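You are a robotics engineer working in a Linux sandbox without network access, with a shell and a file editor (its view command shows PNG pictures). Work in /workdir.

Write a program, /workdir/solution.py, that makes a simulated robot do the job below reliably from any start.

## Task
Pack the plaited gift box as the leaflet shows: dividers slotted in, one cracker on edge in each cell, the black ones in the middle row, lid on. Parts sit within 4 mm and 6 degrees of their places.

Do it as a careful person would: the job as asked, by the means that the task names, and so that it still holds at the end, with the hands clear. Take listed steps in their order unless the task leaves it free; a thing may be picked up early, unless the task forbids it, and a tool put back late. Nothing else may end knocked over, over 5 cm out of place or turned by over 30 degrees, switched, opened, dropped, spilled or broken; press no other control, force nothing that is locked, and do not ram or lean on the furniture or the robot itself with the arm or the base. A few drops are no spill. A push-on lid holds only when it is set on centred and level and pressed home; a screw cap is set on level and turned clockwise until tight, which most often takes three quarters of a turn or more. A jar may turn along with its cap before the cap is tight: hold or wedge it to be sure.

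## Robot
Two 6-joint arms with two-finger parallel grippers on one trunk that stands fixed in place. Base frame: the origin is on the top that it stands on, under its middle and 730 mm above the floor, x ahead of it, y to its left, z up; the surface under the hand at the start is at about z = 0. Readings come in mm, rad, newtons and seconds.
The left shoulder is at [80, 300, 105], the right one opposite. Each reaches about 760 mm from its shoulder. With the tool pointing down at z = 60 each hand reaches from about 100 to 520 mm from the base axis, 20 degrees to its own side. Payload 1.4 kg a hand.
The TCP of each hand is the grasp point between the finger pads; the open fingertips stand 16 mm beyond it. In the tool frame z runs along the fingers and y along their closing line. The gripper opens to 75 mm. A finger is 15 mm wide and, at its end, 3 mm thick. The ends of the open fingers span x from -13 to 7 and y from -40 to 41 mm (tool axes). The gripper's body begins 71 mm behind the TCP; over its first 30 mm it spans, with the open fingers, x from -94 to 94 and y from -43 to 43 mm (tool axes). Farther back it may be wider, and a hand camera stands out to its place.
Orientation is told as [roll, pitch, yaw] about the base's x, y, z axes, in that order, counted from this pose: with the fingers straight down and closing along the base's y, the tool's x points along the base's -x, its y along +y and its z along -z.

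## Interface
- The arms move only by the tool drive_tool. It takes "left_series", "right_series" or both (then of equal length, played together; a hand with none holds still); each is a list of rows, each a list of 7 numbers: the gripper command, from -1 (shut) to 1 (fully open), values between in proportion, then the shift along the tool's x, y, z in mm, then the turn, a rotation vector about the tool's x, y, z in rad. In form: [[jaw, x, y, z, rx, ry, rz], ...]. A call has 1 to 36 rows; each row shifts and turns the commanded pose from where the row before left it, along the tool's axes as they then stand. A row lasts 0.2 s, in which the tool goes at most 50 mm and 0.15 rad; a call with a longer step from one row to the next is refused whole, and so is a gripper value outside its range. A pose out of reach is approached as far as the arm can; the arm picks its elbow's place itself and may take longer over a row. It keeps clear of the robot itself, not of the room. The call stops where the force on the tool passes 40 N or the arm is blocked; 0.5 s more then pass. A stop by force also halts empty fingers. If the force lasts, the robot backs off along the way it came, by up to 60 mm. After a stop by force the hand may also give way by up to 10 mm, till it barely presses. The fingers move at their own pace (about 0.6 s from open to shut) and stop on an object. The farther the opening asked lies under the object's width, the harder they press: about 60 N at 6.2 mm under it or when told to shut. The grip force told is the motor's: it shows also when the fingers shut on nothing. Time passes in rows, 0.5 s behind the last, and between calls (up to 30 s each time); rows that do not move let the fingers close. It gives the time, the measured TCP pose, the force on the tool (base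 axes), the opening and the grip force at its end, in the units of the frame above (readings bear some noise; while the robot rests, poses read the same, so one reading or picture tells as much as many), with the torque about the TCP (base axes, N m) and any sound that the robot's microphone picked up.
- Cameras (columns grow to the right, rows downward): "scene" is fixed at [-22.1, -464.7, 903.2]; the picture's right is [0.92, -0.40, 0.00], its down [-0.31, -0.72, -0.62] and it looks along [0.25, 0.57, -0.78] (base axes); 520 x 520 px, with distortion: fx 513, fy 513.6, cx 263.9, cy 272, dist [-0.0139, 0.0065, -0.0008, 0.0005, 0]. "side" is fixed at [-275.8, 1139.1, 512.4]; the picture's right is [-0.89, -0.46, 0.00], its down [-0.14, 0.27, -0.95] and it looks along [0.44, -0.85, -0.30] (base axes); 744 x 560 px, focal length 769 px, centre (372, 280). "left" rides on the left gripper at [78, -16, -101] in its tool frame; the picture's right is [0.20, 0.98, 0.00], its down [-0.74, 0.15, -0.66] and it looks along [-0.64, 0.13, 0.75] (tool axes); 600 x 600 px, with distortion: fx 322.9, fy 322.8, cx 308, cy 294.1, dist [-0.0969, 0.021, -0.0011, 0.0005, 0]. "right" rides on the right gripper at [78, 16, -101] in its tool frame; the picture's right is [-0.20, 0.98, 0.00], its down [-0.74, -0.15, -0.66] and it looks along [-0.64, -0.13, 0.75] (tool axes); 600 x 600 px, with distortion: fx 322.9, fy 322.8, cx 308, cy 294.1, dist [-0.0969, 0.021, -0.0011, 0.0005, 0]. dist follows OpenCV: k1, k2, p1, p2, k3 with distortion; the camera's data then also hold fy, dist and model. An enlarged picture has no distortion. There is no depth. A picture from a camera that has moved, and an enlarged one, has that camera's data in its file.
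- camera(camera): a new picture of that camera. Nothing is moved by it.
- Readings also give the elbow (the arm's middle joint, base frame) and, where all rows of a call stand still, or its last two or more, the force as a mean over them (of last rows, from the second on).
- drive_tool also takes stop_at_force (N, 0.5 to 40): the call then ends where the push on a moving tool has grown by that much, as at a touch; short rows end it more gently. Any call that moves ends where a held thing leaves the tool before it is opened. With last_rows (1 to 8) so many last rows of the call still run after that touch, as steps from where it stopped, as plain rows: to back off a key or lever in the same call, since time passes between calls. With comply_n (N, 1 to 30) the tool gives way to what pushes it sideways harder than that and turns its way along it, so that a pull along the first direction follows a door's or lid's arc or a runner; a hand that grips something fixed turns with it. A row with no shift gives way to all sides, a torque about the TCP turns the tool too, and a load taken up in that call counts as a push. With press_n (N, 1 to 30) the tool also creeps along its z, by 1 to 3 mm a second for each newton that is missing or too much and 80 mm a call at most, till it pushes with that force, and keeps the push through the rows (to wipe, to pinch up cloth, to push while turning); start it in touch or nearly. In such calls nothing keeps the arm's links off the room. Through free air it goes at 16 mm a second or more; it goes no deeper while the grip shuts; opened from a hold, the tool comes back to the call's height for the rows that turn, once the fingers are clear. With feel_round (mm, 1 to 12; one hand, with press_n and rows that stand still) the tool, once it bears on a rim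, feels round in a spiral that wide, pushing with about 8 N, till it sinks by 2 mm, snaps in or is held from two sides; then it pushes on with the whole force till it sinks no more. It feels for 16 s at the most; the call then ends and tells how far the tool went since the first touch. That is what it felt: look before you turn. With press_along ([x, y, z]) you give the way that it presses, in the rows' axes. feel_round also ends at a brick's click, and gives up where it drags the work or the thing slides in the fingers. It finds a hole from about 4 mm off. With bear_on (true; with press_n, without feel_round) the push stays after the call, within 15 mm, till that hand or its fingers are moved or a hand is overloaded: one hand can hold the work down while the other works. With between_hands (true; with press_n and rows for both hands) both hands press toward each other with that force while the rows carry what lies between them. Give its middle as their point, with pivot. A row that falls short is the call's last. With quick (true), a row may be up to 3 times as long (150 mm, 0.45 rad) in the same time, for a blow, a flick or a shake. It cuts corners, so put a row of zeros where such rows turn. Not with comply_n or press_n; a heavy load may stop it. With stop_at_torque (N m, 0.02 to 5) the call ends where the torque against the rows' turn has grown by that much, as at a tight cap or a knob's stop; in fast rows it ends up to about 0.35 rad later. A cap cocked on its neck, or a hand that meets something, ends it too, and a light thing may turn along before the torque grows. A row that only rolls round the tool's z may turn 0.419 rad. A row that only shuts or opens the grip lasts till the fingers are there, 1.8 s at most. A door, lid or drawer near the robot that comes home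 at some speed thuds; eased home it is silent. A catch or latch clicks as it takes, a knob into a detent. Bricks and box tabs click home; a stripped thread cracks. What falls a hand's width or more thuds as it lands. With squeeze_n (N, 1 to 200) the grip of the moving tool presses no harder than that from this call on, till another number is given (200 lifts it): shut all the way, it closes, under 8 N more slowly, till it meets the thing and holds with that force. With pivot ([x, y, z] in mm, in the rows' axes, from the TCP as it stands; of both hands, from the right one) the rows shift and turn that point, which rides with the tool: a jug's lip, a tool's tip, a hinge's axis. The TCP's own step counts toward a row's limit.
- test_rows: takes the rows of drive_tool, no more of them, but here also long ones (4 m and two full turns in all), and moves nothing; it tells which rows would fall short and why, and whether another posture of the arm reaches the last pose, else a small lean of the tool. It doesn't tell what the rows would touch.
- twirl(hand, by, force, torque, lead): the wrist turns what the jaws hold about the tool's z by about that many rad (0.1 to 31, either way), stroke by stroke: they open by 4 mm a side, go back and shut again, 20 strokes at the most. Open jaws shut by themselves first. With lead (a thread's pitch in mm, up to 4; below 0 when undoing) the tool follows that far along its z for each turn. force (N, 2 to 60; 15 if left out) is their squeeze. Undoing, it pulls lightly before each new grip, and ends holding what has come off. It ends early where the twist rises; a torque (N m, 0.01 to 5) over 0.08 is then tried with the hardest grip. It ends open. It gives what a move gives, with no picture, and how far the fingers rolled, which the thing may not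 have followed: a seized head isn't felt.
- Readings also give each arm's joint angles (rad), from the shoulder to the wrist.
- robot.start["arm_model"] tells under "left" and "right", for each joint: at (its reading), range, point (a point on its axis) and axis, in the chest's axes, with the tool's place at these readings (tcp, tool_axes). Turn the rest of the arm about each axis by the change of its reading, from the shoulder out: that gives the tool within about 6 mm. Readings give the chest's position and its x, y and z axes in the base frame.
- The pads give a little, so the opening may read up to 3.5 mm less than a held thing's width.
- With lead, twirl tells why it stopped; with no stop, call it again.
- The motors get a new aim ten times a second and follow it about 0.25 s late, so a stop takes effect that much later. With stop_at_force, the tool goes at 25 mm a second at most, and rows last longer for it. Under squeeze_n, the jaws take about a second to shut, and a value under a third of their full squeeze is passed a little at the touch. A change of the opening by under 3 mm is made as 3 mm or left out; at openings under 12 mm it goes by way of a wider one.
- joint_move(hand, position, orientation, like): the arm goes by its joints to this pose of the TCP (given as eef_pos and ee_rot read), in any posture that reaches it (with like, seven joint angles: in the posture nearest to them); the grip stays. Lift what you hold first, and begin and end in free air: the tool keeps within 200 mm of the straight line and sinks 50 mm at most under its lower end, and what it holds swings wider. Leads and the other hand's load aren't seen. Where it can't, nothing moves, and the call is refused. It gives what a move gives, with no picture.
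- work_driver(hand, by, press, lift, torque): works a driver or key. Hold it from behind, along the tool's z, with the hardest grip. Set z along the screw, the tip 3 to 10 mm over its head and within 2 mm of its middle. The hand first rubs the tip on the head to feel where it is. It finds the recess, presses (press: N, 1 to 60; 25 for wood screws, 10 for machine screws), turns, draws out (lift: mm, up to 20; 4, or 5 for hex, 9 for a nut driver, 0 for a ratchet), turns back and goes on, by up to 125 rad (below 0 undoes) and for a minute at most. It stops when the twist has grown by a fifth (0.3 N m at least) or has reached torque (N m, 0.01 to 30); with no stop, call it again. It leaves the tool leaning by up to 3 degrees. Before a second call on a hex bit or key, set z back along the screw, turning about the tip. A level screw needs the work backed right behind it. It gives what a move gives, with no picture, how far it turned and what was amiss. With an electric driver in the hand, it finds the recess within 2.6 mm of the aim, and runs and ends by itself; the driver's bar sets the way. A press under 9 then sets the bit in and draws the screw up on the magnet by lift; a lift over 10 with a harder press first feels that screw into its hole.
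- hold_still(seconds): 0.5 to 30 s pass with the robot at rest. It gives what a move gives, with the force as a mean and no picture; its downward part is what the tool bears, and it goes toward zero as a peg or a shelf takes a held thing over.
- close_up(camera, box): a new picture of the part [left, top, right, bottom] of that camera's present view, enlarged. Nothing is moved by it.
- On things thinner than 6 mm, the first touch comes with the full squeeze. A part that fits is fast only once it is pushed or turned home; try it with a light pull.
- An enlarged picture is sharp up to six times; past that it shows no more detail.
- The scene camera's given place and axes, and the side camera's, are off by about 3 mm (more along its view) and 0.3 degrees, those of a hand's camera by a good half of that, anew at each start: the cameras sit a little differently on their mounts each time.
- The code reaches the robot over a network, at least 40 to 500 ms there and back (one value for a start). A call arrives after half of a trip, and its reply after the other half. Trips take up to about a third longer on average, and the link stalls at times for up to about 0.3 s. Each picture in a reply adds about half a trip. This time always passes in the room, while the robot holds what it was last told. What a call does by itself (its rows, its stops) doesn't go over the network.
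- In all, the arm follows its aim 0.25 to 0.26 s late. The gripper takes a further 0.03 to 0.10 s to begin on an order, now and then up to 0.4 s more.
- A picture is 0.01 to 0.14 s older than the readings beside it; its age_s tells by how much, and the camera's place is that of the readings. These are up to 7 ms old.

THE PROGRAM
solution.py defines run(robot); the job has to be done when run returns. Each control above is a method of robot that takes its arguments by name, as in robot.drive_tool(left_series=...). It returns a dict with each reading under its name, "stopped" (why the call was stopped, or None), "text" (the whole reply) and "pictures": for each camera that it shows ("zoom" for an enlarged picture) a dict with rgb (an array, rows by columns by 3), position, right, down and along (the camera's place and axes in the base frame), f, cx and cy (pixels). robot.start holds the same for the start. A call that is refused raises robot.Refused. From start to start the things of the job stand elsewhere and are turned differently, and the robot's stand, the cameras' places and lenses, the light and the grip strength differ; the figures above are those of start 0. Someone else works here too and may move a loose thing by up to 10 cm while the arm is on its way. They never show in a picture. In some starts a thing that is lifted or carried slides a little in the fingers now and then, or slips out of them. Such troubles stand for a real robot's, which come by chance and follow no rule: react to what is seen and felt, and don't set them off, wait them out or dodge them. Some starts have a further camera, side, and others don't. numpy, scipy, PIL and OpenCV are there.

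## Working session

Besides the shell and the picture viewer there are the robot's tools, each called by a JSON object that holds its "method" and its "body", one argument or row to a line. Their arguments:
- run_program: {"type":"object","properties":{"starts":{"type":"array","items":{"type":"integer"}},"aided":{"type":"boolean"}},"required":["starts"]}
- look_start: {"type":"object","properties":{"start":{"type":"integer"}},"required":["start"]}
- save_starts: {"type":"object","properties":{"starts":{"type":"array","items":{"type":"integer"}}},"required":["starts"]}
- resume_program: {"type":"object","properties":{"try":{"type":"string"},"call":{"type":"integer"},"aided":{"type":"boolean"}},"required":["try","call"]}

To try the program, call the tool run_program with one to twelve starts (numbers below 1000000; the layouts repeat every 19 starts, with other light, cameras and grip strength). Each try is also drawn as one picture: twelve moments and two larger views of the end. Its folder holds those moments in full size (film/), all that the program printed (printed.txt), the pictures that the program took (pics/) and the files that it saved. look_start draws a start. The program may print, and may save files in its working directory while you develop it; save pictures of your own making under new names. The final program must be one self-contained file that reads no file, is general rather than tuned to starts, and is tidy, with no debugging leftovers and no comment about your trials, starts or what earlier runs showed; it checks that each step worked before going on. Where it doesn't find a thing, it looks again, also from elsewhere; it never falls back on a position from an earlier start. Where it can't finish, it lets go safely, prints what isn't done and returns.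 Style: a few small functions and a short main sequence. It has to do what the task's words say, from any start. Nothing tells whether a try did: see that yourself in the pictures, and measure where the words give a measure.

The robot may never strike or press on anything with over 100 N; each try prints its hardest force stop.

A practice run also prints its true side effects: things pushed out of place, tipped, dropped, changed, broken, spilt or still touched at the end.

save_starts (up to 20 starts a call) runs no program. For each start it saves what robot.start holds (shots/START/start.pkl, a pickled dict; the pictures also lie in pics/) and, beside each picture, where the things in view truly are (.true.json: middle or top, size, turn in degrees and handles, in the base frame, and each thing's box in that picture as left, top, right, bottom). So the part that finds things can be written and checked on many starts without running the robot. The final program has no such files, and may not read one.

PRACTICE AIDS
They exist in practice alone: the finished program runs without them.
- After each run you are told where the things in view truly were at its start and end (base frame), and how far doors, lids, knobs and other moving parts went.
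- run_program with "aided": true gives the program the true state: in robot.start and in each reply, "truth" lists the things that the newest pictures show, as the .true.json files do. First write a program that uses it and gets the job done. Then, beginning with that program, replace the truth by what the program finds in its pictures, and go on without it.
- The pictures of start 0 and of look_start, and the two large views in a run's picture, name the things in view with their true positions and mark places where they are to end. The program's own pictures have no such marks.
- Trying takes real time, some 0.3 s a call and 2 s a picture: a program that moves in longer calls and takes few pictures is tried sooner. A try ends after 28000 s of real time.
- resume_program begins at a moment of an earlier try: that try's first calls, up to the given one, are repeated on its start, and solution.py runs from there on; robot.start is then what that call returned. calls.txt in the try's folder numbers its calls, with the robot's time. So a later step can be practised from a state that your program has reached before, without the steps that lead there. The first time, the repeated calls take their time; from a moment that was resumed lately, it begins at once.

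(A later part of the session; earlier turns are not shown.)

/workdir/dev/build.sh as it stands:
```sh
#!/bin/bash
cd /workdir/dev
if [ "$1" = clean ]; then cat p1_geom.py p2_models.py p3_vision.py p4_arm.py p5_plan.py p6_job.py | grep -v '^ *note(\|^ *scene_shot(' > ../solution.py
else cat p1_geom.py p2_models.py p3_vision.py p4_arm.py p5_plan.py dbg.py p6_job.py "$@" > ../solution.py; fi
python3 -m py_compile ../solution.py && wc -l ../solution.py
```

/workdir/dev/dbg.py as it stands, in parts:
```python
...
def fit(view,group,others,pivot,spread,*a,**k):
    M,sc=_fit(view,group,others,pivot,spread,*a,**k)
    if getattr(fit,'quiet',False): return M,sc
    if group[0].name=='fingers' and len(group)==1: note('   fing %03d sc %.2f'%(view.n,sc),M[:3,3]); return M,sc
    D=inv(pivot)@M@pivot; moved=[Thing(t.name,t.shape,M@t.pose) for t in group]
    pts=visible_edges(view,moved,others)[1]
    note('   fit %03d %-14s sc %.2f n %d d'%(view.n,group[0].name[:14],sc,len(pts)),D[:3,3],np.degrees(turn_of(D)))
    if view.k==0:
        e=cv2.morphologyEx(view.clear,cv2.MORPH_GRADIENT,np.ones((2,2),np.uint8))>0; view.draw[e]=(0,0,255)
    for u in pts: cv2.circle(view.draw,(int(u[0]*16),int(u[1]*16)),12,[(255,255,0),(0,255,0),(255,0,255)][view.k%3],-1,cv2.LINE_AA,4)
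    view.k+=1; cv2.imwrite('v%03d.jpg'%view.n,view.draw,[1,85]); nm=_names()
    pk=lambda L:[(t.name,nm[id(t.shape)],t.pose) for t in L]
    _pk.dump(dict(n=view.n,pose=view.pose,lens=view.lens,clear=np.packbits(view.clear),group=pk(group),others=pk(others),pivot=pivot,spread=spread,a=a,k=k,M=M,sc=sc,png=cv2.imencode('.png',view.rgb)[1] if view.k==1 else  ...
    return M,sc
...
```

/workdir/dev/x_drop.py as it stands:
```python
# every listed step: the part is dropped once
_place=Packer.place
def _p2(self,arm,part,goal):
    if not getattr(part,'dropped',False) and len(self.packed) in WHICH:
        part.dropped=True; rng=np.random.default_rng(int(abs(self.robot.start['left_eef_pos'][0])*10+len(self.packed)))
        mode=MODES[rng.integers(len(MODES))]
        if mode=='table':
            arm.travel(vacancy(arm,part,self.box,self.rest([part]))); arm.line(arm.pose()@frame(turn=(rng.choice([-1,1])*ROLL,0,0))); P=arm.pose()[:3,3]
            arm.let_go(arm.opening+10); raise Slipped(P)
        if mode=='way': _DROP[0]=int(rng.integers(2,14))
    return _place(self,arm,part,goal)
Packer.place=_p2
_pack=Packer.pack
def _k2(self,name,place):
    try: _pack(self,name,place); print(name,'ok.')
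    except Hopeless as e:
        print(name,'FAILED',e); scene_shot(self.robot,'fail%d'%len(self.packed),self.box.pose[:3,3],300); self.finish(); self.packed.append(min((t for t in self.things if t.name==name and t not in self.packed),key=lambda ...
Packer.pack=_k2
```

```bash
cd /workdir/dev; cat p4_arm.py p5_plan.py
```

```text
# ---------------------------------------------------------------- arms

JOINT_RANGE = np.array([(-2.5, -1.53, 0.3, -1.53, 0.04, -2.05), (2.5, 2.05, 3.05, 1.53, 3.10, 2.05)])
UPPER_ARM, FOREARM, ELBOW_BEND, WRIST, TOOL_REACH = 264.0, 252.3, 1.811, 74.0, np.array([-44, 0, -166.3])
FINGER_CUTS = [cuboid((-7.6, 4.9), (0.4, 3.2), [16]), cuboid((-31.3, 4.9), (1.7, 8), [-10.7]),
               cuboid((-52.9, 5.4), (2.8, 17.6), [-35]), cuboid((-90, 10), (0, 28), [-62])]
PALM, CAMERA = cuboid((-100, 16), (-62, 62), (-130, -60)), cuboid((16, 100), (-40, 40), (-130, -78))
HAND_POINTS = np.vstack([cuboid((-95, -44, 12), (-45, 0, 45), (-65, -110)), cuboid((45, 90), (-16, 16), [-105]), [(0, 0, 0)]])
FINGERTIPS = cuboid((-8, 5), (-20, 20), [16])
POSTS = np.vstack([cuboid([60], (-300, 300), (20, 60, 100)), cuboid([-10], [0], range(0, 300, 40))])
TRAVEL_HEIGHT = 95
FOLDED, STRETCHED = (-0.4, 2.0, 0.4, np.pi / 2, 0), (0.7, 1.0, 0.3, np.pi / 2, 0)


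def fingers(opening):
    """Both fingers in three lengths each, from the tips back."""
    return [(np.vstack(cuts) + (0, opening / 2, 0)) * (1, side, 1) for cuts in zip(FINGER_CUTS, FINGER_CUTS[1:]) for side in (-1, 1)]


@functools.lru_cache
def hand(opening):
    return Shape(painted('grey', [*fingers(opening), PALM, CAMERA]))


class Arm:
    """One arm. Its poses are true ones: the readings plus the error that its camera last measured."""

    def __init__(self, robot, side):
        self.robot, self.side, self.base = robot, side, np.array([60, 300 if side == 'left' else -300, 105.0])
        self.read(robot.start)
        self.mount = self.given_mount = inv(self.reading) @ camera_pose(robot.start['pictures'][side])
        self.error, self.jaw, self.parked, self.mount_errors = np.eye(4), 1.0, False, []
        self.part = self.hold = None

    def read(self, reply):
        turn = Rotation.from_euler('xyz', reply[self.side + '_ee_rot']).as_rotvec()
        self.reading = frame(reply[self.side + '_eef_pos'], turn) @ DOWN
        self.opening, self.squeeze = reply[self.side + '_opening'], reply[self.side + '_grasp_force']
        note(self, reply=reply)

    def corrected(self, pose, error):
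        return frame(pose[:3, 3]) @ error @ frame(-pose[:3, 3]) @ pose

    def pose(self):
        return self.corrected(self.reading, self.error)

    def to_reading(self, pose):
        return self.corrected(pose, frame(-self.error[:3, 3], -turn_of(self.error)))

    def correct(self, motion):
        """Takes note that the hand truly is at motion @ pose."""
        true, read = motion @ self.pose(), self.reading
        self.error = frame(true[:3, 3] - read[:3, 3], turn_of(true @ inv(read)))

    def grips(self):
        """Whether something is between the fingers; a slack grip is read a second time."""
        if self.opening > 0.8 and self.squeeze < 0.8:
            self.read(self.robot.hold_still(seconds=1.5))
            note('SLACK', self.opening, self.squeeze)
        return self.opening > 0.8 and self.squeeze > 0.8

    def links(self, q):
        """Poses of the shoulder, elbow, wrist and tool at these joint angles."""
        shoulder = upright(self.base, q[0]) @ frame((20, 0, 0), (0, q[1], 0))
        elbow = shoulder @ frame((0, 0, UPPER_ARM), (0, q[2] - ELBOW_BEND, 0))
        wrist = elbow @ frame((FOREARM, 0, 0), (0, q[3] + ELBOW_BEND - np.pi, 0))
        roll = wrist @ frame((0, 0, -WRIST), (q[4] - np.pi / 2, 0, 0)) @ upright((0, 0, 0), q[5])
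        return shoulder, elbow, wrist, roll @ frame(TOOL_REACH) @ DOWN

    def joints(self, reading):
        """Joint angles for a reading; beyond its reach the elbow comes out straight, outside its range."""
        centre = mapped(reading, TOOL_REACH) - self.base
        swivel = np.arctan2(centre[1], centre[0])
        axes = upright((0, 0, 0), -swivel) @ reading @ DOWN
        pitch = np.arctan2(axes[0, 2], axes[2, 2])
        out, up = norm(centre[:2]) - 20 + WRIST * np.sin(pitch), centre[2] + WRIST * np.cos(pitch)
        span = np.hypot(out, up)
        a, b = (np.arccos(np.clip((p * p + span * span - r * r) / (2 * p * span), -1, 1))
                for p, r in ((UPPER_ARM, FOREARM), (FOREARM, UPPER_ARM)))
        shoulder, elbow = np.arctan2(out, up) - a, a + b + ELBOW_BEND - np.pi / 2
        return np.array([swivel, shoulder, elbow, pitch + np.pi - shoulder - elbow,
                         np.arccos(np.clip(axes[1, 2], -1, 1)), np.arctan2(axes[1, 0], axes[1, 1])])

    def margin(self, pose):
        """How far the joints stay from their ends at this pose, and the hand from the robot's own parts."""
        reading = self.to_reading(pose)
        q = self.joints(reading)
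        upper_arm = np.linspace(*(link[:3, 3] for link in self.links(q)[:2]), 8)
        distance = norm(mapped(reading, HAND_POINTS)[:, None] - np.vstack([POSTS, upper_arm]), axis=2).min()
        return min((q - JOINT_RANGE[0]).min(), (JOINT_RANGE[1] - q).min(), (distance - 65) / 150)

    def lowest(self, pose):
        """How far the fingertips and what they hold are over the table with the hand at this pose."""
        load = FINGERTIPS if self.hold is None else np.vstack([FINGERTIPS, mapped(self.hold, self.part.shape.corners)])
        return mapped(pose, load)[:, 2].min()

    def aloft(self, pose):
        """The pose with its load at travel height, leant outward as far as the wrist needs for that."""
        x, y = pose[:2, 3] - self.base[:2]
        poses = [self.corrected(pose, frame(turn=np.array([y, -x, 0]) * lean / np.hypot(x, y))) for lean in np.arange(0, 0.8, 0.05)]
        poses = [above(leant, max(0, TRAVEL_HEIGHT - self.lowest(leant))) for leant in poses]
        return max(poses, key=lambda high: min(self.margin(high), 0.06))

    def tips(self, pose, colour='grey'):
        return Thing('fingers', Shape(painted(colour, fingers(self.opening)[:4])), pose)

    def hand_solids(self):
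        return [mapped(self.pose(), solid + grown) for solid in (*fingers(self.opening), PALM) for grown in ((1, -1.5, 1), (1, 1.5, 1))]

    def arm_solids(self):
        spots = [self.base - (0, 0, 70)] + [link[:3, 3] for link in self.links(self.joints(self.reading))]
        spots[-1] = mapped(self.reading, (-44, 0, -90))
        cube = slab(36, 36, (-36, 36))
        return [np.vstack([a + cube, b + cube]) for a, b in zip(spots, spots[1:])] + self.hand_solids()

    def drive(self, rows, **options):
        """Plays rows of shifts and turns; tells whether they ran through."""
        rows = [[self.jaw, *map(float, row)] for row in rows]
        for first in range(0, len(rows), 36):
            reply = self.robot.drive_tool(**{self.side + '_series': rows[first:first + 36]}, **options)
            self.read(reply)
            if self.hold is not None and not self.grips():
                self.hold = None
                raise Slipped(self.pose()[:3, 3])
            if reply['stopped']:
                return False
        return True

    def follow(self, readings, stride, **options):
        rows, last = [], self.reading
        for reading in readings:
            change, last = inv(last) @ reading, reading
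            shift, turn = change[:3, 3], turn_of(change)
            count = int(max(norm(shift) / stride, norm(turn) / 0.13)) + 1
            rows += [np.r_[shift @ frame(turn=turn * i / count)[:3, :3], turn] / count for i in range(count)]
        return self.drive(rows, **options)

    def line(self, pose, stride=12, **options):
        return self.follow([self.to_reading(pose)], stride, **options)

    def shift(self, way, stride=4):
        """Moves the hand's aim by this much, wherever the hand has got to."""
        return self.line(frame(way) @ self.pose(), stride)

    def touch_down(self):
        """Creeps straight down till the hand bears lightly on something."""
        self.drive(np.zeros((12, 6)), press_n=2, press_along=list(-self.pose()[2, :3]))

    def arc(self, *postures):
        """Readings along the way through these postures, with all joints turning evenly unless the load hangs low."""
        for start, end in zip(postures, postures[1:]):
            for share in np.linspace(0, 1, int(abs(end - start).max() / 0.09) + 2)[1:]:
                reading = self.links(start + (end - start) * share)[-1]
                pose = self.corrected(reading, self.error)
                yield self.to_reading(self.aloft(pose)) if self.lowest(pose) < TRAVEL_HEIGHT - 8 else reading

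    def travel(self, pose):
        """Goes up and, clear of all things, to a place over this pose; tells whether the hand has got there."""
        high = self.to_reading(self.aloft(self.pose()))
        start, end = self.joints(high), self.joints(self.to_reading(self.aloft(pose)))
        stops = [np.r_[start[0], FOLDED], np.r_[end[0], FOLDED]] if self.parked else []
        self.parked = False
        self.follow([high, *self.arc(start, *stops, end)], 40)
        return norm((self.reading - self.links(end)[-1])[:3, 3]) < 50

    def park(self):
        """Folds the arm, turns it outward and stretches it there, out of the way and out of view."""
        if not self.parked:
            high = self.to_reading(self.aloft(self.pose()))
            start, swivel = self.joints(high), 2.4 * np.sign(self.base[1])
            stops = np.r_[start[0], FOLDED], np.r_[swivel, FOLDED], np.r_[swivel, STRETCHED]
            self.follow([high, *self.arc(start, *stops)], 45)
            self.parked = True

    def set_jaws(self, width):
        self.jaw = float(np.clip(width / 37.5 - 1, -1, 1))
        self.drive(np.zeros((1, 6)))

    def let_go(self, width):
        self.hold = None
        self.set_jaws(width)

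    def pinch(self, width):
        """Shuts lightly on a brittle thing: again and again, each time 1 mm farther, till the fingers bear on it.

        Each time they end in their shortest and gentlest strokes: asked for a little less, they go just 3 mm.
        """
        wide = self.opening
        for aim in np.arange(min(width + 4.1, 68.1), width - 6, -1):
            strokes = int(np.clip((wide - aim) // 3 - 1, 1, 3))
            self.set_jaws(aim + 3 * strokes)
            for _ in range(strokes):
                self.set_jaws(self.opening - 2.4)
            if self.squeeze > (1.8 if self.opening < width + 0.5 else 7):
                return
            self.set_jaws(wide)

    def look(self, points=None):
        """A view from the hand camera, enlarged round the given points."""
        box = (0, 0, 600, 600)
        if points is not None:
            lens = self.robot.start['pictures'][self.side]
            seen = mapped(inv(self.pose() @ self.mount), points)
            pixels = (seen[:, :2] / np.maximum(seen[:, 2:], 1) * lens['f'] + (lens['cx'], lens['cy'])).clip(0, 600)
            half = np.clip(np.ptp(pixels, axis=0).max() / 2 + 20, 100, 300)
            middle = ((pixels.min(0) + pixels.max(0)) / 2).clip(half, 600 - half)
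            box = (*(middle - half), *(middle + half))
        view = View(self.robot.close_up(camera=self.side, box=[int(edge) for edge in box])['pictures']['zoom'])
        self.reading = view.pose @ inv(self.given_mount)
        if self.hold is None:
            self.find_fingers(view)
        view.pose = self.pose() @ self.mount
        view.hide(self.hand_solids())
        return view

    def find_fingers(self, view):
        """Learns from the empty fingers in the view how the camera truly sits on the hand."""
        view.pose = self.given_mount
        for colour in ('grey', 'dark'):
            motion, score = fit(view, [self.tips(np.eye(4), colour)], [], np.eye(4), np.repeat([2, 0.002], 3), tries=3, blur=2.5)
            self.mount_errors.append((score, *motion[:3, 3]))
        errors = np.array(self.mount_errors)
        self.mount = frame(-np.median(errors[errors[:, 0] >= 0.7 * errors[:, 0].max(), 1:], axis=0)) @ self.given_mount




# ---------------------------------------------------------------- the job

ROUGH, FINE = np.array([8, 8, 8, 0.04, 0.04, 0.04]), np.array([3, 3, 3, 0.015, 0.015, 0.015])
IN_JIG = np.array([1.5, 1.5, 0.2, 0.002, 0.002, 0.01])
IN_HOLDER = np.array([2.5, 0.7, 0.2, 0.01, 0.002, 0.005])
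IN_HAND = np.array([2, 0.8, 2, 0.002, 0.02, 0.002])
IN_PLACE = np.array([2, 2, 2, 0.03, 0.01, 0.02])
ON_TABLE = np.array([5, 5, 0.3, 0.002, 0.002, 0.1])
ANYHOW = np.array([5, 5, 5, 0.1, 0.1, 0.1])
IN_SEAT = {'stand': (1.5, 0.6, 0.3, 0.03, 0, 0.02), 'box': (2.5, 1.5, 0.3, 0.05, 0, 0.04), 'block': (10, 0.4, 0.3, 0.03, 0, 0.005)}
LEAST_SCORE = {'box': 0.2, 'lid': 0.3, 'block': 0.24, 'stand': 0.2, 'fingers': 0.12}
BERTH, ATTEMPTS = 15, 8


def corners(group):
    return np.vstack([thing.corners() for thing in group])


def sliding(pose, shift, turn):
    """The ways in which a thing at this pose can slide and turn on the table, as rows in its own axes."""
    return np.kron(np.eye(2), pose[:3, :3]) * np.c_[[shift, shift, 0, 0, 0, turn]]


def cloud(things, spot, reach):
    points = np.vstack([mapped(thing.pose, thing.shape.cloud) for thing in things])
    return points[norm(points - spot, axis=1) < reach]


def clearance(shape, pose, points):
    """How far a shape at this pose stays from the points and from the table, which it may just touch."""
    local = np.float32(mapped(inv(pose), points).T)
    return min(mapped(pose, shape.corners)[:, 2].min() + 3,
               *((planes[:, :3] @ local + planes[:, 3:]).max(0).min(initial=99) for planes, _ in shape.parts))


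def backed(grip, distance):
    return frame(grip.back * distance) @ grip.pose


def way_round(arm, part, goal, grasp):
    """The better of a part's two ways round in its place, with the hand at this pose on it, and the joints' room then."""
    heights = (0, HANDLING[part.name].entry + 20)
    return max(((goal @ way, min(arm.margin(above(goal @ way, height) @ grasp) for height in heights)) for way in BOTH_WAYS),
               key=lambda choice: choice[1])


# A way to take a part: its merit, the joints' room at the goal, the part's spin, the grip, and whether the part can be
# packed so or has to change hands first.
Option = collections.namedtuple('Option', 'merit room spin grip packs')


def options(arm, part, goal, obstacles, berth):
    """The ways in which the arm may take a part, keeping its hand this berth from the obstacles if it can."""
    handling, points = HANDLING[part.name], cloud(obstacles, part.middle(), 200)
    for grip in handling.grips:
        room = way_round(arm, part, goal, grip.pose)[1]
        packs = grip.packs and room > -0.1
        for spin in handling.spins:
            clear = np.inf
            for distance in (5, 35):
                if clear > -6:
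                    clear = min(clear, clearance(hand(grip.opening), part.pose @ spin @ backed(grip, distance), points))
            if clear > -6:
                merit = grip.merit + 3 * packs + 1.5 * min(clear / berth, 1) + 0.7 * min(clear, 0)
                yield Option(merit, room if packs else 1, spin, grip, packs)


def rate(arm, pose, option, distance):
    """An option's merit with the part at this pose: the more room for the joints and the steeper the way in, the better."""
    pose = pose @ option.spin
    room = min(option.room, *(arm.margin(pose @ backed(option.grip, back)) for back in (0, distance)))
    return option.merit + 10 * min(room, 0.15) + room / 2 - 20 * (room < -0.1) + 3 * pose[2, :3] @ option.grip.back


def plan(arms, part, goal, obstacles, berth, attempt):
    """The best arm and option; with each further attempt more is left to chance."""
    random = np.random.default_rng(attempt)
    merit, arm, option = max(((rate(arm, part.pose, option, 33) - 0.1 * arm.parked + 0.06 * attempt * random.normal(), arm, option)
                              for arm in arms for option in options(arm, part, goal, obstacles, berth)),
                             key=lambda choice: choice[0], default=(-99, None, None))
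    if merit < -8:
        raise Trouble('no hand can get at it')
    return arm, option


def meeting(giver, taker, part, goal):
    """A pose of the giver's hand in the air from which the other hand can take the part."""
    aloft = frame((0, 0, 500))
    ways = sorted(options(taker, Thing(part.name, part.shape, aloft @ giver.hold), goal,
                          [Thing('hand', hand(round(giver.opening)), aloft)], BERTH), key=lambda option: -option.merit)
    ways = [option for option in ways if option.merit > ways[0].merit - 0.6]
    random, choices = np.random.default_rng(0), []
    for pose in scatter((310, 0, 230), (80, 110, 40), 12000):
        wrist = mapped(pose, TOOL_REACH)
        if ways and wrist[2] > 170 and (wrist - pose[:3, 3])[1] * np.sign(giver.base[1]) > 40 and (room := giver.margin(pose)) > 0.12:
            choices += [(rate(taker, pose @ giver.hold, ways[index], 90) + 3 * min(room, 0.3), pose)
                        for index in random.integers(len(ways), size=10)]
    if not choices:
        raise Trouble('it cannot change hands')
    return max(choices, key=lambda choice: choice[0])[1]


def vacancy(arm, part, box, things):
    """A pose of the hand at which its part rests on a free piece of the table."""
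    points = cloud(things, box.middle(), 600)
    spots = [spot for spot in cuboid(range(150, 451, 20), box.pose[1, 3] + np.arange(-240, 241, 20), [0])
             if 200 < norm(spot - arm.base) < 450]
    spot = max(spots, key=lambda spot: norm((points - spot)[:, :2], axis=1).min())
    poses = [upright(spot, yaw) @ frame(turn=(0, -tilt, 0)) @ DOWN for yaw in np.arange(12) * np.pi / 6 for tilt in np.arange(-0.3, 0.61, 0.1)]
    poses = [above(pose, -arm.lowest(pose)) for pose in poses]
    return max(poses, key=lambda pose: 100 * min(arm.margin(pose), 0.1) + min(clearance(part.shape, pose @ arm.hold, points), 5)
               - mapped(pose @ arm.hold, part.shape.middle)[2] / 4)


def lookout(arm, box):
    """A pose on the arm's own side of the box from which its camera sees two of its walls between the open fingers."""
    poses = [upright(box.pose[:3, 3], (turn - np.pi / 2) * np.sign(arm.base[1])) @ frame((-220, 0, height), (0, -tilt, 0)) @ DOWN
             for turn in (0.6, 0.45, -0.45, 0.3, -0.3, 0) for height, tilt in ((150, 0.6), (160, 0.4), (130, 0.7))]
    return max(poses, key=lambda pose: min(arm.margin(pose), 0.1))


def viewpoints(arm, spot, distance):
    """Three poses from which the hand's camera sees a spot, from sides as unlike as the arm can reach."""
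    poses = [upright(spot, yaw) @ frame(turn=(roll, pitch, 0)) @ DOWN @ frame((0, 0, -distance))
             for yaw in np.arange(12) * np.pi / 6 for roll in (-0.45, 0, 0.45) for pitch in (-0.6, -0.3, 0, 0.3)]
    rooms = np.array([min(arm.margin(pose), 0.08, (EASELS - mapped(pose, HAND_POINTS)[:, 0].max()) / 150) for pose in poses])
    poses = [pose for pose, room in zip(poses, rooms) if room >= np.sort(rooms)[-6]]
    eyes = np.array([(pose @ arm.mount)[:3, 3] for pose in poses])
    chosen = [eyes[:, 2].argmax()]
    for _ in range(2):
        chosen.append(norm(eyes[:, None] - eyes[chosen], axis=2).min(1).argmax())
    return [poses[index] for index in chosen]


def descent(part, goal, eye):
    """The poses through which a part is steered down: till it has entered its place, a cracker to the floor."""
    if part.name == 'lid':
        x, y = np.sign(mapped(inv(goal), eye.pose()[:3, 3])[:2])
        return [goal @ frame((x * out, y * out, height), (-0.075 * y * slant, 0.05 * x * slant, 0)) for height, out, slant in LID_WAY]
    heights = HANDLING[part.name].entry + np.array([28, 21, 15, 10, 6, 2, -2, -6, -10])
    return [above(goal, height) for height in (*heights, *((27, 20, 14, 9, 4, 0) if part.name in CRACKER else ()))]


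def whole_view(robot, arms, camera):
    """A fixed camera's view, put together from its four enlarged quarters."""
    rows, columns = (size // 2 for size in robot.start['pictures'][camera]['rgb'].shape[:2])
    quarters = [[robot.close_up(camera=camera, box=[x, y, x + columns, y + rows])['pictures']['zoom']
                 for x in (0, columns)] for y in (0, rows)]
    view = View({**quarters[0][0], 'rgb': np.vstack([np.hstack([part['rgb'] for part in row]) for row in quarters])})
    view.hide([solid for arm in arms for solid in arm.arm_solids()])
    return view


def outlooks(robot, arms):
    """Views of the table, one after the other, from ever other places."""
    for arm in arms:
        arm.park()
    yield whole_view(robot, arms, 'scene')
    if 'side' in robot.start['pictures']:
        yield whole_view(robot, arms, 'side')
    for arm in arms:
        for turn in (-np.pi / 2, np.pi / 2):
            arm.travel(upright((300, arm.base[1], 210), turn) @ frame(turn=(0, -0.4, 0)) @ DOWN)
            yield arm.look()
        arm.park()
```

```bash
cd /workdir/dev; cat p6_job.py
```

```text
class Finder:
    """Knows where the things are, and keeps that up to date by looking."""

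    def __init__(self, robot):
        self.robot, self.arms = robot, [Arm(robot, 'left'), Arm(robot, 'right')]
        self.things, self.box = [], None

    def other(self, arm):
        return self.arms[arm is self.arms[0]]

    def family(self, holder):
        return [holder] + [thing for thing in self.things if thing.holder is holder is not thing]

    def rest(self, group):
        return [thing for thing in self.things if thing not in group]

    def missing(self):
        return [name for name, (count, _) in SOUGHT.items() for _ in range(count - sum(t.name == name for t in self.things))]

    def survey(self):
        """Finds the block, the stands, the box and the lid."""
        for view in outlooks(self.robot, self.arms):
            centres = [centre for centre in cuboid((210, 410), range(-700, 701, 200), [0])
                       if view.shows(view.pixels(centre + slab(60, 60, [0]))).any()]
            for name in dict.fromkeys(self.missing()):
                view.hide([corners(self.family(thing)) for thing in self.things if thing.holder is thing])
                groups = [[Thing(*part[:2], frame((0, *part[2:]))) for part in parts] for parts in SOUGHT[name][1]]
                for score, group in sorted((place for group in groups for place in scan(view, group, centres)), key=lambda place: -place[0]):
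                    if score > 0.32 and name in self.missing() and all(norm((group[0].pose - t.pose)[:2, 3]) > 70 for t in self.things):
                        for thing in group:
                            thing.holder = group[0]
                        self.things += group
            if not self.missing():
                self.box = next(thing for thing in self.things if thing.name == 'box')
                return
        raise Hopeless('not found: ' + ', '.join(self.missing()))

    def seek(self, holder):
        """Finds a holder that has been moved on the table; tells whether it could."""
        group = self.family(holder)
        for view in outlooks(self.robot, self.arms):
            score, found = max(scan(view, group, holder.pose[:3, 3] + slab(70, 70, [0]), self.rest(group)), key=lambda place: place[0])
            if score > 0.32:
                for thing, there in zip(group, found):
                    thing.pose = there.pose
                return True
        return False

    def look(self, arm, points=None):
        """A view from a hand, with the other hand masked but for fingertips that hold something."""
        view, other = arm.look(points), self.other(arm)
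        view.hide(other.hand_solids()[0 if other.hold is None else 8:])
        return view

    def register(self, arm, view, group, spread, least=0.15):
        """Learns from where a group shows in the view where the hand truly is; tells whether it shows."""
        motion, score = fit(view, group, self.rest(group), frame(view.pose[:3, 3]), spread, tries=5 if spread is ROUGH else 2)
        if score > least:
            arm.correct(inv(motion))
            view.pose = inv(motion) @ view.pose
        return score > least

    def sight(self, arm, holder, spread=FINE):
        """A view of a holder and its parts, from which the hand learns where it truly is."""
        group = self.family(holder)
        view = self.look(arm, None if spread is ROUGH else corners(group))
        if not self.register(arm, view, group, spread, LEAST_SCORE[holder.name] * (1 if spread is ROUGH else 0.7)):
            raise Lost(holder)
        return view

    def match(self, view, part, pivot, spread):
        """The pose of a divider or the lid at which its edges fit the view best, and the score of that."""
        motion, score = fit(view, [part], self.rest([part]), pivot, spread)
        return motion @ part.pose, score

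    def home(self, arm, part, spread=FINE):
        """A view from which the hand learns where it is to a part: by the part's holder, or by the loose part itself."""
        if part.holder.name in LEAST_SCORE:
            return self.sight(arm, part.holder, spread)
        view, others = self.look(arm), self.rest([part])
        self.register(arm, view, others, spread)
        if part.name in CRACKER:
            pose, score = hunt([evidence(view, part, others)], part.shape, [part.pose], sliding(part.pose, spread[0], 0))
        else:
            pose, score = self.match(view, part, frame(part.middle()), ON_TABLE * spread[0] / 5)
        note('HOME', round(score, 2), perr(pose, part.pose))
        if score < 0.1:
            raise Lost(part)
        part.pose = pose
        return view

    def inspect(self, arm, part, spot, distance):
        """Views of a spot from three sides; where something known stands near a part, they are enlarged round both."""
        self.other(arm).park()
        others, views = self.rest([part]), []
        near = [thing for thing in others if thing.holder and len(cloud(self.family(thing.holder)[:1], part.middle(), 70))]
        for pose in viewpoints(arm, spot, distance):
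            arm.travel(pose)
            arm.set_jaws(75)
            views.append(self.look(arm))
            self.register(arm, views[-1], others, ROUGH)
            if near:
                views[-1] = self.look(arm, corners([*near, part]))
                self.register(arm, views[-1], near, FINE)
        return views

    def seats(self, part):
        """The free places in which a holder would keep the part upright, with their holders."""
        seats = [(holder.pose @ place, holder) for kind, name, place in SEATS if name == part.name
                 for holder in self.things if holder.name == kind]
        return [(seat, holder) for seat, holder in seats
                if all(norm(mapped(seat, part.shape.middle) - thing.middle()) > 12 for thing in self.rest([part]) if thing.name in HANDLING)]

    def identify(self, part, views, spot, reach):
        """Takes a part to be where the views show it best within reach of a spot: in a seat, on the table or anyhow.

        Tells whether they show it at all.
        """
        shape, others, close = part.shape, self.rest([part]), np.max(reach) < 50
        clues = [evidence(view, part, others) for view in views]
        obstacles = cloud(others, spot, np.ptp(shape.corners) / 2 + 35) if close else ()
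        seeds = scatter(spot, reach, 5000 if close else 30000) @ frame(-shape.middle)
        kinds = [(seeds, np.diag(np.repeat([10, 0.33], 3)), obstacles, part, 0)]
        kinds += [([levelled(seed) @ rest for seed in seeds[::3]], sliding(rest, 10, 0.3), obstacles, part, 0.08) for rest in RESTS[part.name]]
        kinds += [([seat], np.diag(IN_SEAT[holder.name]), (), holder, 0.08) for seat, holder in self.seats(part)
                  if (abs(mapped(seat, shape.middle) - spot) < reach + 20).all()]
        finds = [(*hunt(clues, shape, *kind), holder, bonus) for *kind, holder, bonus in kinds]
        part.pose, score, part.holder, bonus = max(finds, key=lambda find: find[1] + find[3])
        note(found(part, finds, clues, self))
        return score + bonus > 0.15

    def sharpen(self, part, views):
        """Fits a loose divider's or lid's edges to the views, either way up."""
        middle, finds = frame(part.shape.middle), []
        spread = ON_TABLE if abs(part.pose[2, :3]).max() > 0.9999 else ANYHOW
        for part.pose in (part.pose, part.pose @ middle @ frame(turn=(np.pi, 0, 0)) @ inv(middle)):
            scores = []
            for view, share in zip(views * 2, np.geomspace(1.5, 0.3, 6)):
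                part.pose, score = self.match(view, part, frame(part.middle()), spread * share)
                scores.append(score)
            finds.append((part.pose, sum(scores[3:])))
        part.pose = max(finds, key=lambda find: find[1])[0]
        note('SHARP', [round(find[1], 2) for find in finds], part.middle(), part.pose[2, :3], compare(part, self.box))

    def examine(self, arm, part):
        """Looks closely at a part, and learns how it lies and in what; tells whether it is there."""
        views = self.inspect(arm, part, part.middle(), 130)
        if not self.identify(part, views, part.middle(), 30):
            return False
        if part.holder is part and part.name not in CRACKER:
            self.sharpen(part, views)
        return True

    def handier(self, spot):
        return min(self.arms, key=lambda arm: abs(norm(spot - arm.base) - 340) + 40 * arm.parked)

    def searches(self, part, spot):
        """Views, with the middle and the reach of what to search in them: round a spot, then all over the table."""
        yield self.inspect(self.handier(spot), part, spot, 200), spot, np.array([220, 220, 40])
        for view in outlooks(self.robot, self.arms):
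            yield [view], TABLE_MIDDLE, TABLE_REACH

    def locate(self, part, spot):
        """Finds a part that has got away near this spot."""
        part.pose, part.holder = NOWHERE, part
        for search in self.searches(part, np.r_[spot[:2], 30]):
            if self.identify(part, *search) and self.examine(self.handier(part.middle()), part):
                return
            part.pose, part.holder = NOWHERE, part
        raise Hopeless('it is not to be found')


class Packer(Finder):
    """Moves the parts."""

    def __init__(self, robot):
        super().__init__(robot)
        self.packed, self.packs = [], False

    def carrier(self):
        return next((arm for arm in self.arms if arm.hold is not None), None)

    def approach(self, arm, part, grip, start):
        """Homes in on a part from this far back, till it lies between the open fingers."""
        if not arm.travel(part.pose @ backed(grip, start)):
            raise Trouble('the hand does not get near')
        arm.set_jaws(grip.opening)
        self.home(arm, part, ROUGH)
        on_table = arm.lowest(part.pose @ grip.pose) < 2
        for distance in (70, 50, 34, 27, 21, 13, 6, 0)[2 * (start < 70):7 if on_table else 8]:
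            aim = part.pose @ backed(grip, distance)
            arm.line(aim)
            view = self.home(arm, part)
            if distance < 21 and norm((arm.pose() - aim)[:3, 3]) > 8:
                raise Trouble('the hand is held up')
            if distance == 21 and part.name in DIVIDERS and part.holder is not part:
                pose, score = self.match(view, part, part.pose, IN_HOLDER)
                part.pose = pose if score > 0.35 else part.pose
        for _ in range(3):
            aside = (inv(arm.pose()) @ part.pose @ backed(grip, distance))[1, 3]
            if abs(aside) < 0.9:
                break
            arm.shift(arm.pose()[:3, 1] * aside)
            self.home(arm, part)
        if on_table:
            arm.touch_down()
            arm.correct(frame((0, 0, -arm.lowest(arm.pose()))))

    def grasp(self, arm, part, grip):
        """Shuts the fingers on a part, lightly if it is brittle or taken by its edges."""
        off = (inv(arm.pose()) @ part.pose @ grip.pose)[:3, 3]
        note('GRIP', perr(arm.pose(), part.pose @ grip.pose), 'mount', (arm.given_mount - arm.mount)[:3, 3], len(arm.mount_errors))
        if abs(off[1]) > 2.5 or norm(off) > 7.5:
            raise Trouble('the hand does not get there')
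        if part.name in CRACKER or grip.width > 40:
            arm.pinch(grip.width)
        else:
            arm.set_jaws(0)
        if not arm.grips():
            raise Trouble('the fingers shut on nothing')
        off = inv(arm.pose()) @ part.pose @ grip.pose
        arm.part, arm.hold = part, frame(off[:3, 3] * (1, 0, 1), turn_of(off) * (0, 1, 0)) @ inv(grip.pose)

    def pick(self, part, arm, option):
        """Takes a part from where it lies, or from the other hand."""
        giver, part.pose = self.carrier(), part.pose @ option.spin
        note('==', part.name, arm.side, option.packs, option.grip.pose[:3, 2], option.grip.opening, part.pose[:3, 3], part.pose[:3, :3] @ option.grip.back)
        if not giver:
            self.other(arm).park()
        try:
            self.approach(arm, part, option.grip, 90 if giver else 34)
            self.grasp(arm, part, option.grip)
        except Trouble:
            arm.set_jaws(option.grip.opening)
            arm.shift(part.pose[:3, :3] @ option.grip.back * 40, stride=8)
            raise
        part.holder, self.packs = None, option.packs
        if giver:
            giver.let_go(giver.opening + 14)
            giver.shift(giver.pose()[:3, 2] * -70, stride=10)
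            giver.park()
        else:
            arm.shift((0, 0, 35), stride=8)

    def fetch(self, part, goal, attempt):
        """Gets a part into a hand that can pack it, by way of the other hand if need be."""
        if not self.carrier():
            self.pick(part, *plan(self.arms, part, goal, self.rest([part]), 4, attempt))
        for _ in range(2):
            if self.packs:
                break
            giver = self.carrier()
            giver.travel(meeting(giver, self.other(giver), part, goal))
            part.pose, part.holder = giver.pose() @ giver.hold, giver.tips(giver.pose())
            obstacles = [Thing('hand', hand(round(giver.opening)), giver.pose()), *self.rest([part])]
            self.pick(part, *plan([self.other(giver)], part, goal, obstacles, BERTH, attempt))
        if not self.packs:
            raise Trouble('no hand can bring it to its place')

    def watch(self, eye, arm, part, spread=FINE):
        """Looks at the box and at the part in the hand."""
        part.pose = arm.pose() @ arm.hold
        if eye is arm:
            view = self.sight(arm, self.box, spread)
        else:
            view = eye.look(corners([self.box, part]))
            view.hide(arm.hand_solids())
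            view.pose = inv(fit(view, [self.box], self.rest([self.box]), self.box.pose, IN_JIG)[0]) @ view.pose
            arm.correct(fit(view, [part], self.rest([part]), arm.pose(), spread, tries=5 if spread is ROUGH else 2)[0])
        part.pose = arm.pose() @ arm.hold
        note('OPEN', compare(part, self.box))
        if part.name in DIVIDERS:
            pose, score = self.match(view, part, part.pose @ frame(inv(arm.hold)[:3, 3]), IN_HAND)
            if score > 0.25:
                if gap(pose, part.pose, part.shape.corners) > 4:
                    arm.hold = inv(arm.pose()) @ pose
                part.pose = pose

    def lower(self, eye, arm, part, goal, offset):
        """Lowers the part step by step, keeping it lined up; tells whether it has got home."""
        entry = HANDLING[part.name].entry
        for aim in descent(part, goal, eye):
            height = aim[2, 3] - goal[2, 3]
            aim = aim @ frame((*offset, 0)) if height > entry - 15 else aim
            arm.line(aim @ inv(part.pose) @ arm.pose(), stride=5)
            self.watch(eye, arm, part)
            note('ERR', round(height), perr(part.pose, aim), compare(part, self.box))
            if 3 < height < entry and part.pose[2, 3] - aim[2, 3] > (3 if height > entry - 5 else 5):
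                return False
        if part.name in CRACKER:
            return norm((part.pose - goal)[:2, 3]) < 1.5
        for height in np.linspace(height, -2, round(height / 8) + 2)[1:]:
            arm.shift((0, 0, min(0, height + goal[2, 3] - part.pose[2, 3])))
            self.watch(eye, arm, part)
            note('ERR', round(height), perr(part.pose, goal), compare(part, self.box))
            if part.pose[2, 3] - goal[2, 3] > max(height, 0) + 6:
                return False
        return True

    def place(self, arm, part, goal):
        """Carries a part over its place, lines it up, lowers it home, lets go and looks how it sits."""
        handling, eye, goal = HANDLING[part.name], arm, way_round(arm, part, goal, inv(arm.hold))[0]
        if part.name == 'lid':
            eye = self.other(arm)
            eye.travel(lookout(eye, self.box))
            eye.set_jaws(75)
            for spread in (ROUGH, FINE):
                self.sight(eye, self.box, spread)
        arm.travel(goal @ inv(arm.hold))
        self.watch(eye, arm, part, ROUGH)
        for offset in OFFSETS:
            if self.lower(eye, arm, part, goal, offset):
                break
            note('AGAIN')
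            arm.shift((0, 0, goal[2, 3] + handling.entry + 30 - part.pose[2, 3]), stride=6)
            self.watch(eye, arm, part)
        else:
            raise Trouble('it does not go in')
        arm.let_go(handling.release)
        arm.shift((0, 0, 30), stride=6)
        self.check(eye, part, goal)

    def check(self, eye, part, goal):
        """Learns how a part sits that has been let go in its place: by its edges if they tell, else from three sides."""
        part.pose, part.holder = goal, self.box
        if part.name not in CRACKER:
            pose, score = self.match(self.sight(eye, self.box), part, goal, IN_PLACE)
            note('AFTER', round(score, 2), perr(pose, goal), compare(Thing(part.name, part.shape, pose), self.box))
            if score > 0.15 and norm((pose - goal)[:3, 3]) < 3.2:
                return
        if not self.examine(eye, part):
            raise Lost(part)

    def sits(self, part, goal):
        off = (mapped(inv(goal), part.middle()) - part.shape.middle) / (2.7, 3.5, 3.5)
        return part.holder is self.box and norm(off) < 1 and abs(part.pose[:3, 1] @ goal[:3, 1]) > np.cos(0.17)

    def set_down(self, arm):
        """Lays what a hand holds on a free piece of the table."""
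        part, others = arm.part, self.rest([arm.part])
        pose = vacancy(arm, part, self.box, others)
        self.other(arm).park()
        arm.travel(pose)
        part.pose = arm.pose() @ arm.hold
        self.register(arm, self.look(arm), others, ROUGH)
        arm.line(above(pose, 15))
        arm.touch_down()
        part.pose, part.holder = arm.pose() @ arm.hold, part
        arm.let_go(arm.opening + 14)
        arm.shift((0, 0, 40), stride=8)

    def recover(self, part, trouble):
        """Learns anew where things are after something has gone wrong."""
        lost = trouble.args[0] if isinstance(trouble, Lost) else None
        if lost and lost.name in SOUGHT and lost.pose[2, 2] > 0.9999 and lost.pose[2, 3] < 3 and self.seek(lost):
            return
        if self.carrier():
            self.set_down(self.carrier())
        self.locate(part, trouble.args[0] if isinstance(trouble, Slipped) else part.middle())

    def pack(self, name, place):
        """Brings the nearest part of this name to its place, trying anew while it does not sit there."""
        part, trouble = min((thing for thing in self.things if thing.name == name and thing not in self.packed),
                            key=lambda thing: norm(thing.pose[:2, 3] - (self.box.pose @ place)[:2, 3])), None
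        for attempt in range(ATTEMPTS):
            try:
                if trouble:
                    self.recover(part, trouble)
                trouble, goal = None, self.box.pose @ place
                if name in CRACKER or not self.sits(part, goal):
                    self.fetch(part, goal, attempt)
                    self.place(self.carrier(), part, goal)
                if self.sits(part, goal):
                    return self.packed.append(part)
                note(tell(name, 'off', perr(part.pose, goal)[:3], part.holder.name))
            except Trouble as error:
                note(tell(name, error))
                trouble = error
        raise Hopeless(str(trouble or 'it does not sit in its place'))

    def finish(self):
        """Lays down what is still held and takes both arms out of the way."""
        with contextlib.suppress(Slipped):
            if self.carrier():
                self.set_down(self.carrier())
        for arm in self.arms:
            arm.park()


def run(robot):
    note((robot := Spy(robot)) and '')
    packer = Packer(robot)
    try:
        packer.survey()
        note([(t.name, t.pose[:2, 3], round(np.degrees(yaw_of(t.pose)))) for t in packer.things])
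        for name, place in STEPS:
            packer.pack(name, place)
    except (Hopeless, robot.Refused) as reason:
        print(f'Stopped: {reason}. Not packed:', ', '.join(name for name, _ in STEPS[len(packer.packed):]))
    packer.finish()
    scene_shot(robot, 'end', packer.box.pose[:3, 3] + (0, 0, 40))
```

```bash
cd /workdir/dev; sed -i 's/nm\[id(t.shape)\]/nm.get(id(t.shape))/g' dbg.py; grep -n "nm.get" dbg.py | cut -c1-120; echo "STEPS_=STEPS; STEPS=STEPS[:4]; MODES=['table']; ATTEMPTS=4; WHICH=(0,2,3); ROLL=0.35" > /tmp/sc.py; ./build.sh x_drop.py /tmp/sc.py; cat brief.sh
```

```text
34:    pk=lambda L:[(t.name,nm.get(id(t.shape)),t.pose) for t in L]
110:def pack_things(L): nm=_names(); return [(t.name,nm.get(id(t.shape)),t.pose) for t in L]
1469 ../solution.py
#!/bin/bash
grep "TROUBLE\|FOUND\|^==\|GRIP\|SHARP\|AFTER\|AGAIN\|^      T \|FORCED\|stopped\|block" /workdir/runs/$1/log.txt | grep -v "fit \|scan\|^\[" | sed 's/ | .*//; s/mount.*//; s/  */ /g' | cut -c1-150 | awk '/TROUBLE/{f=1} f' | head -${2:-30}
```

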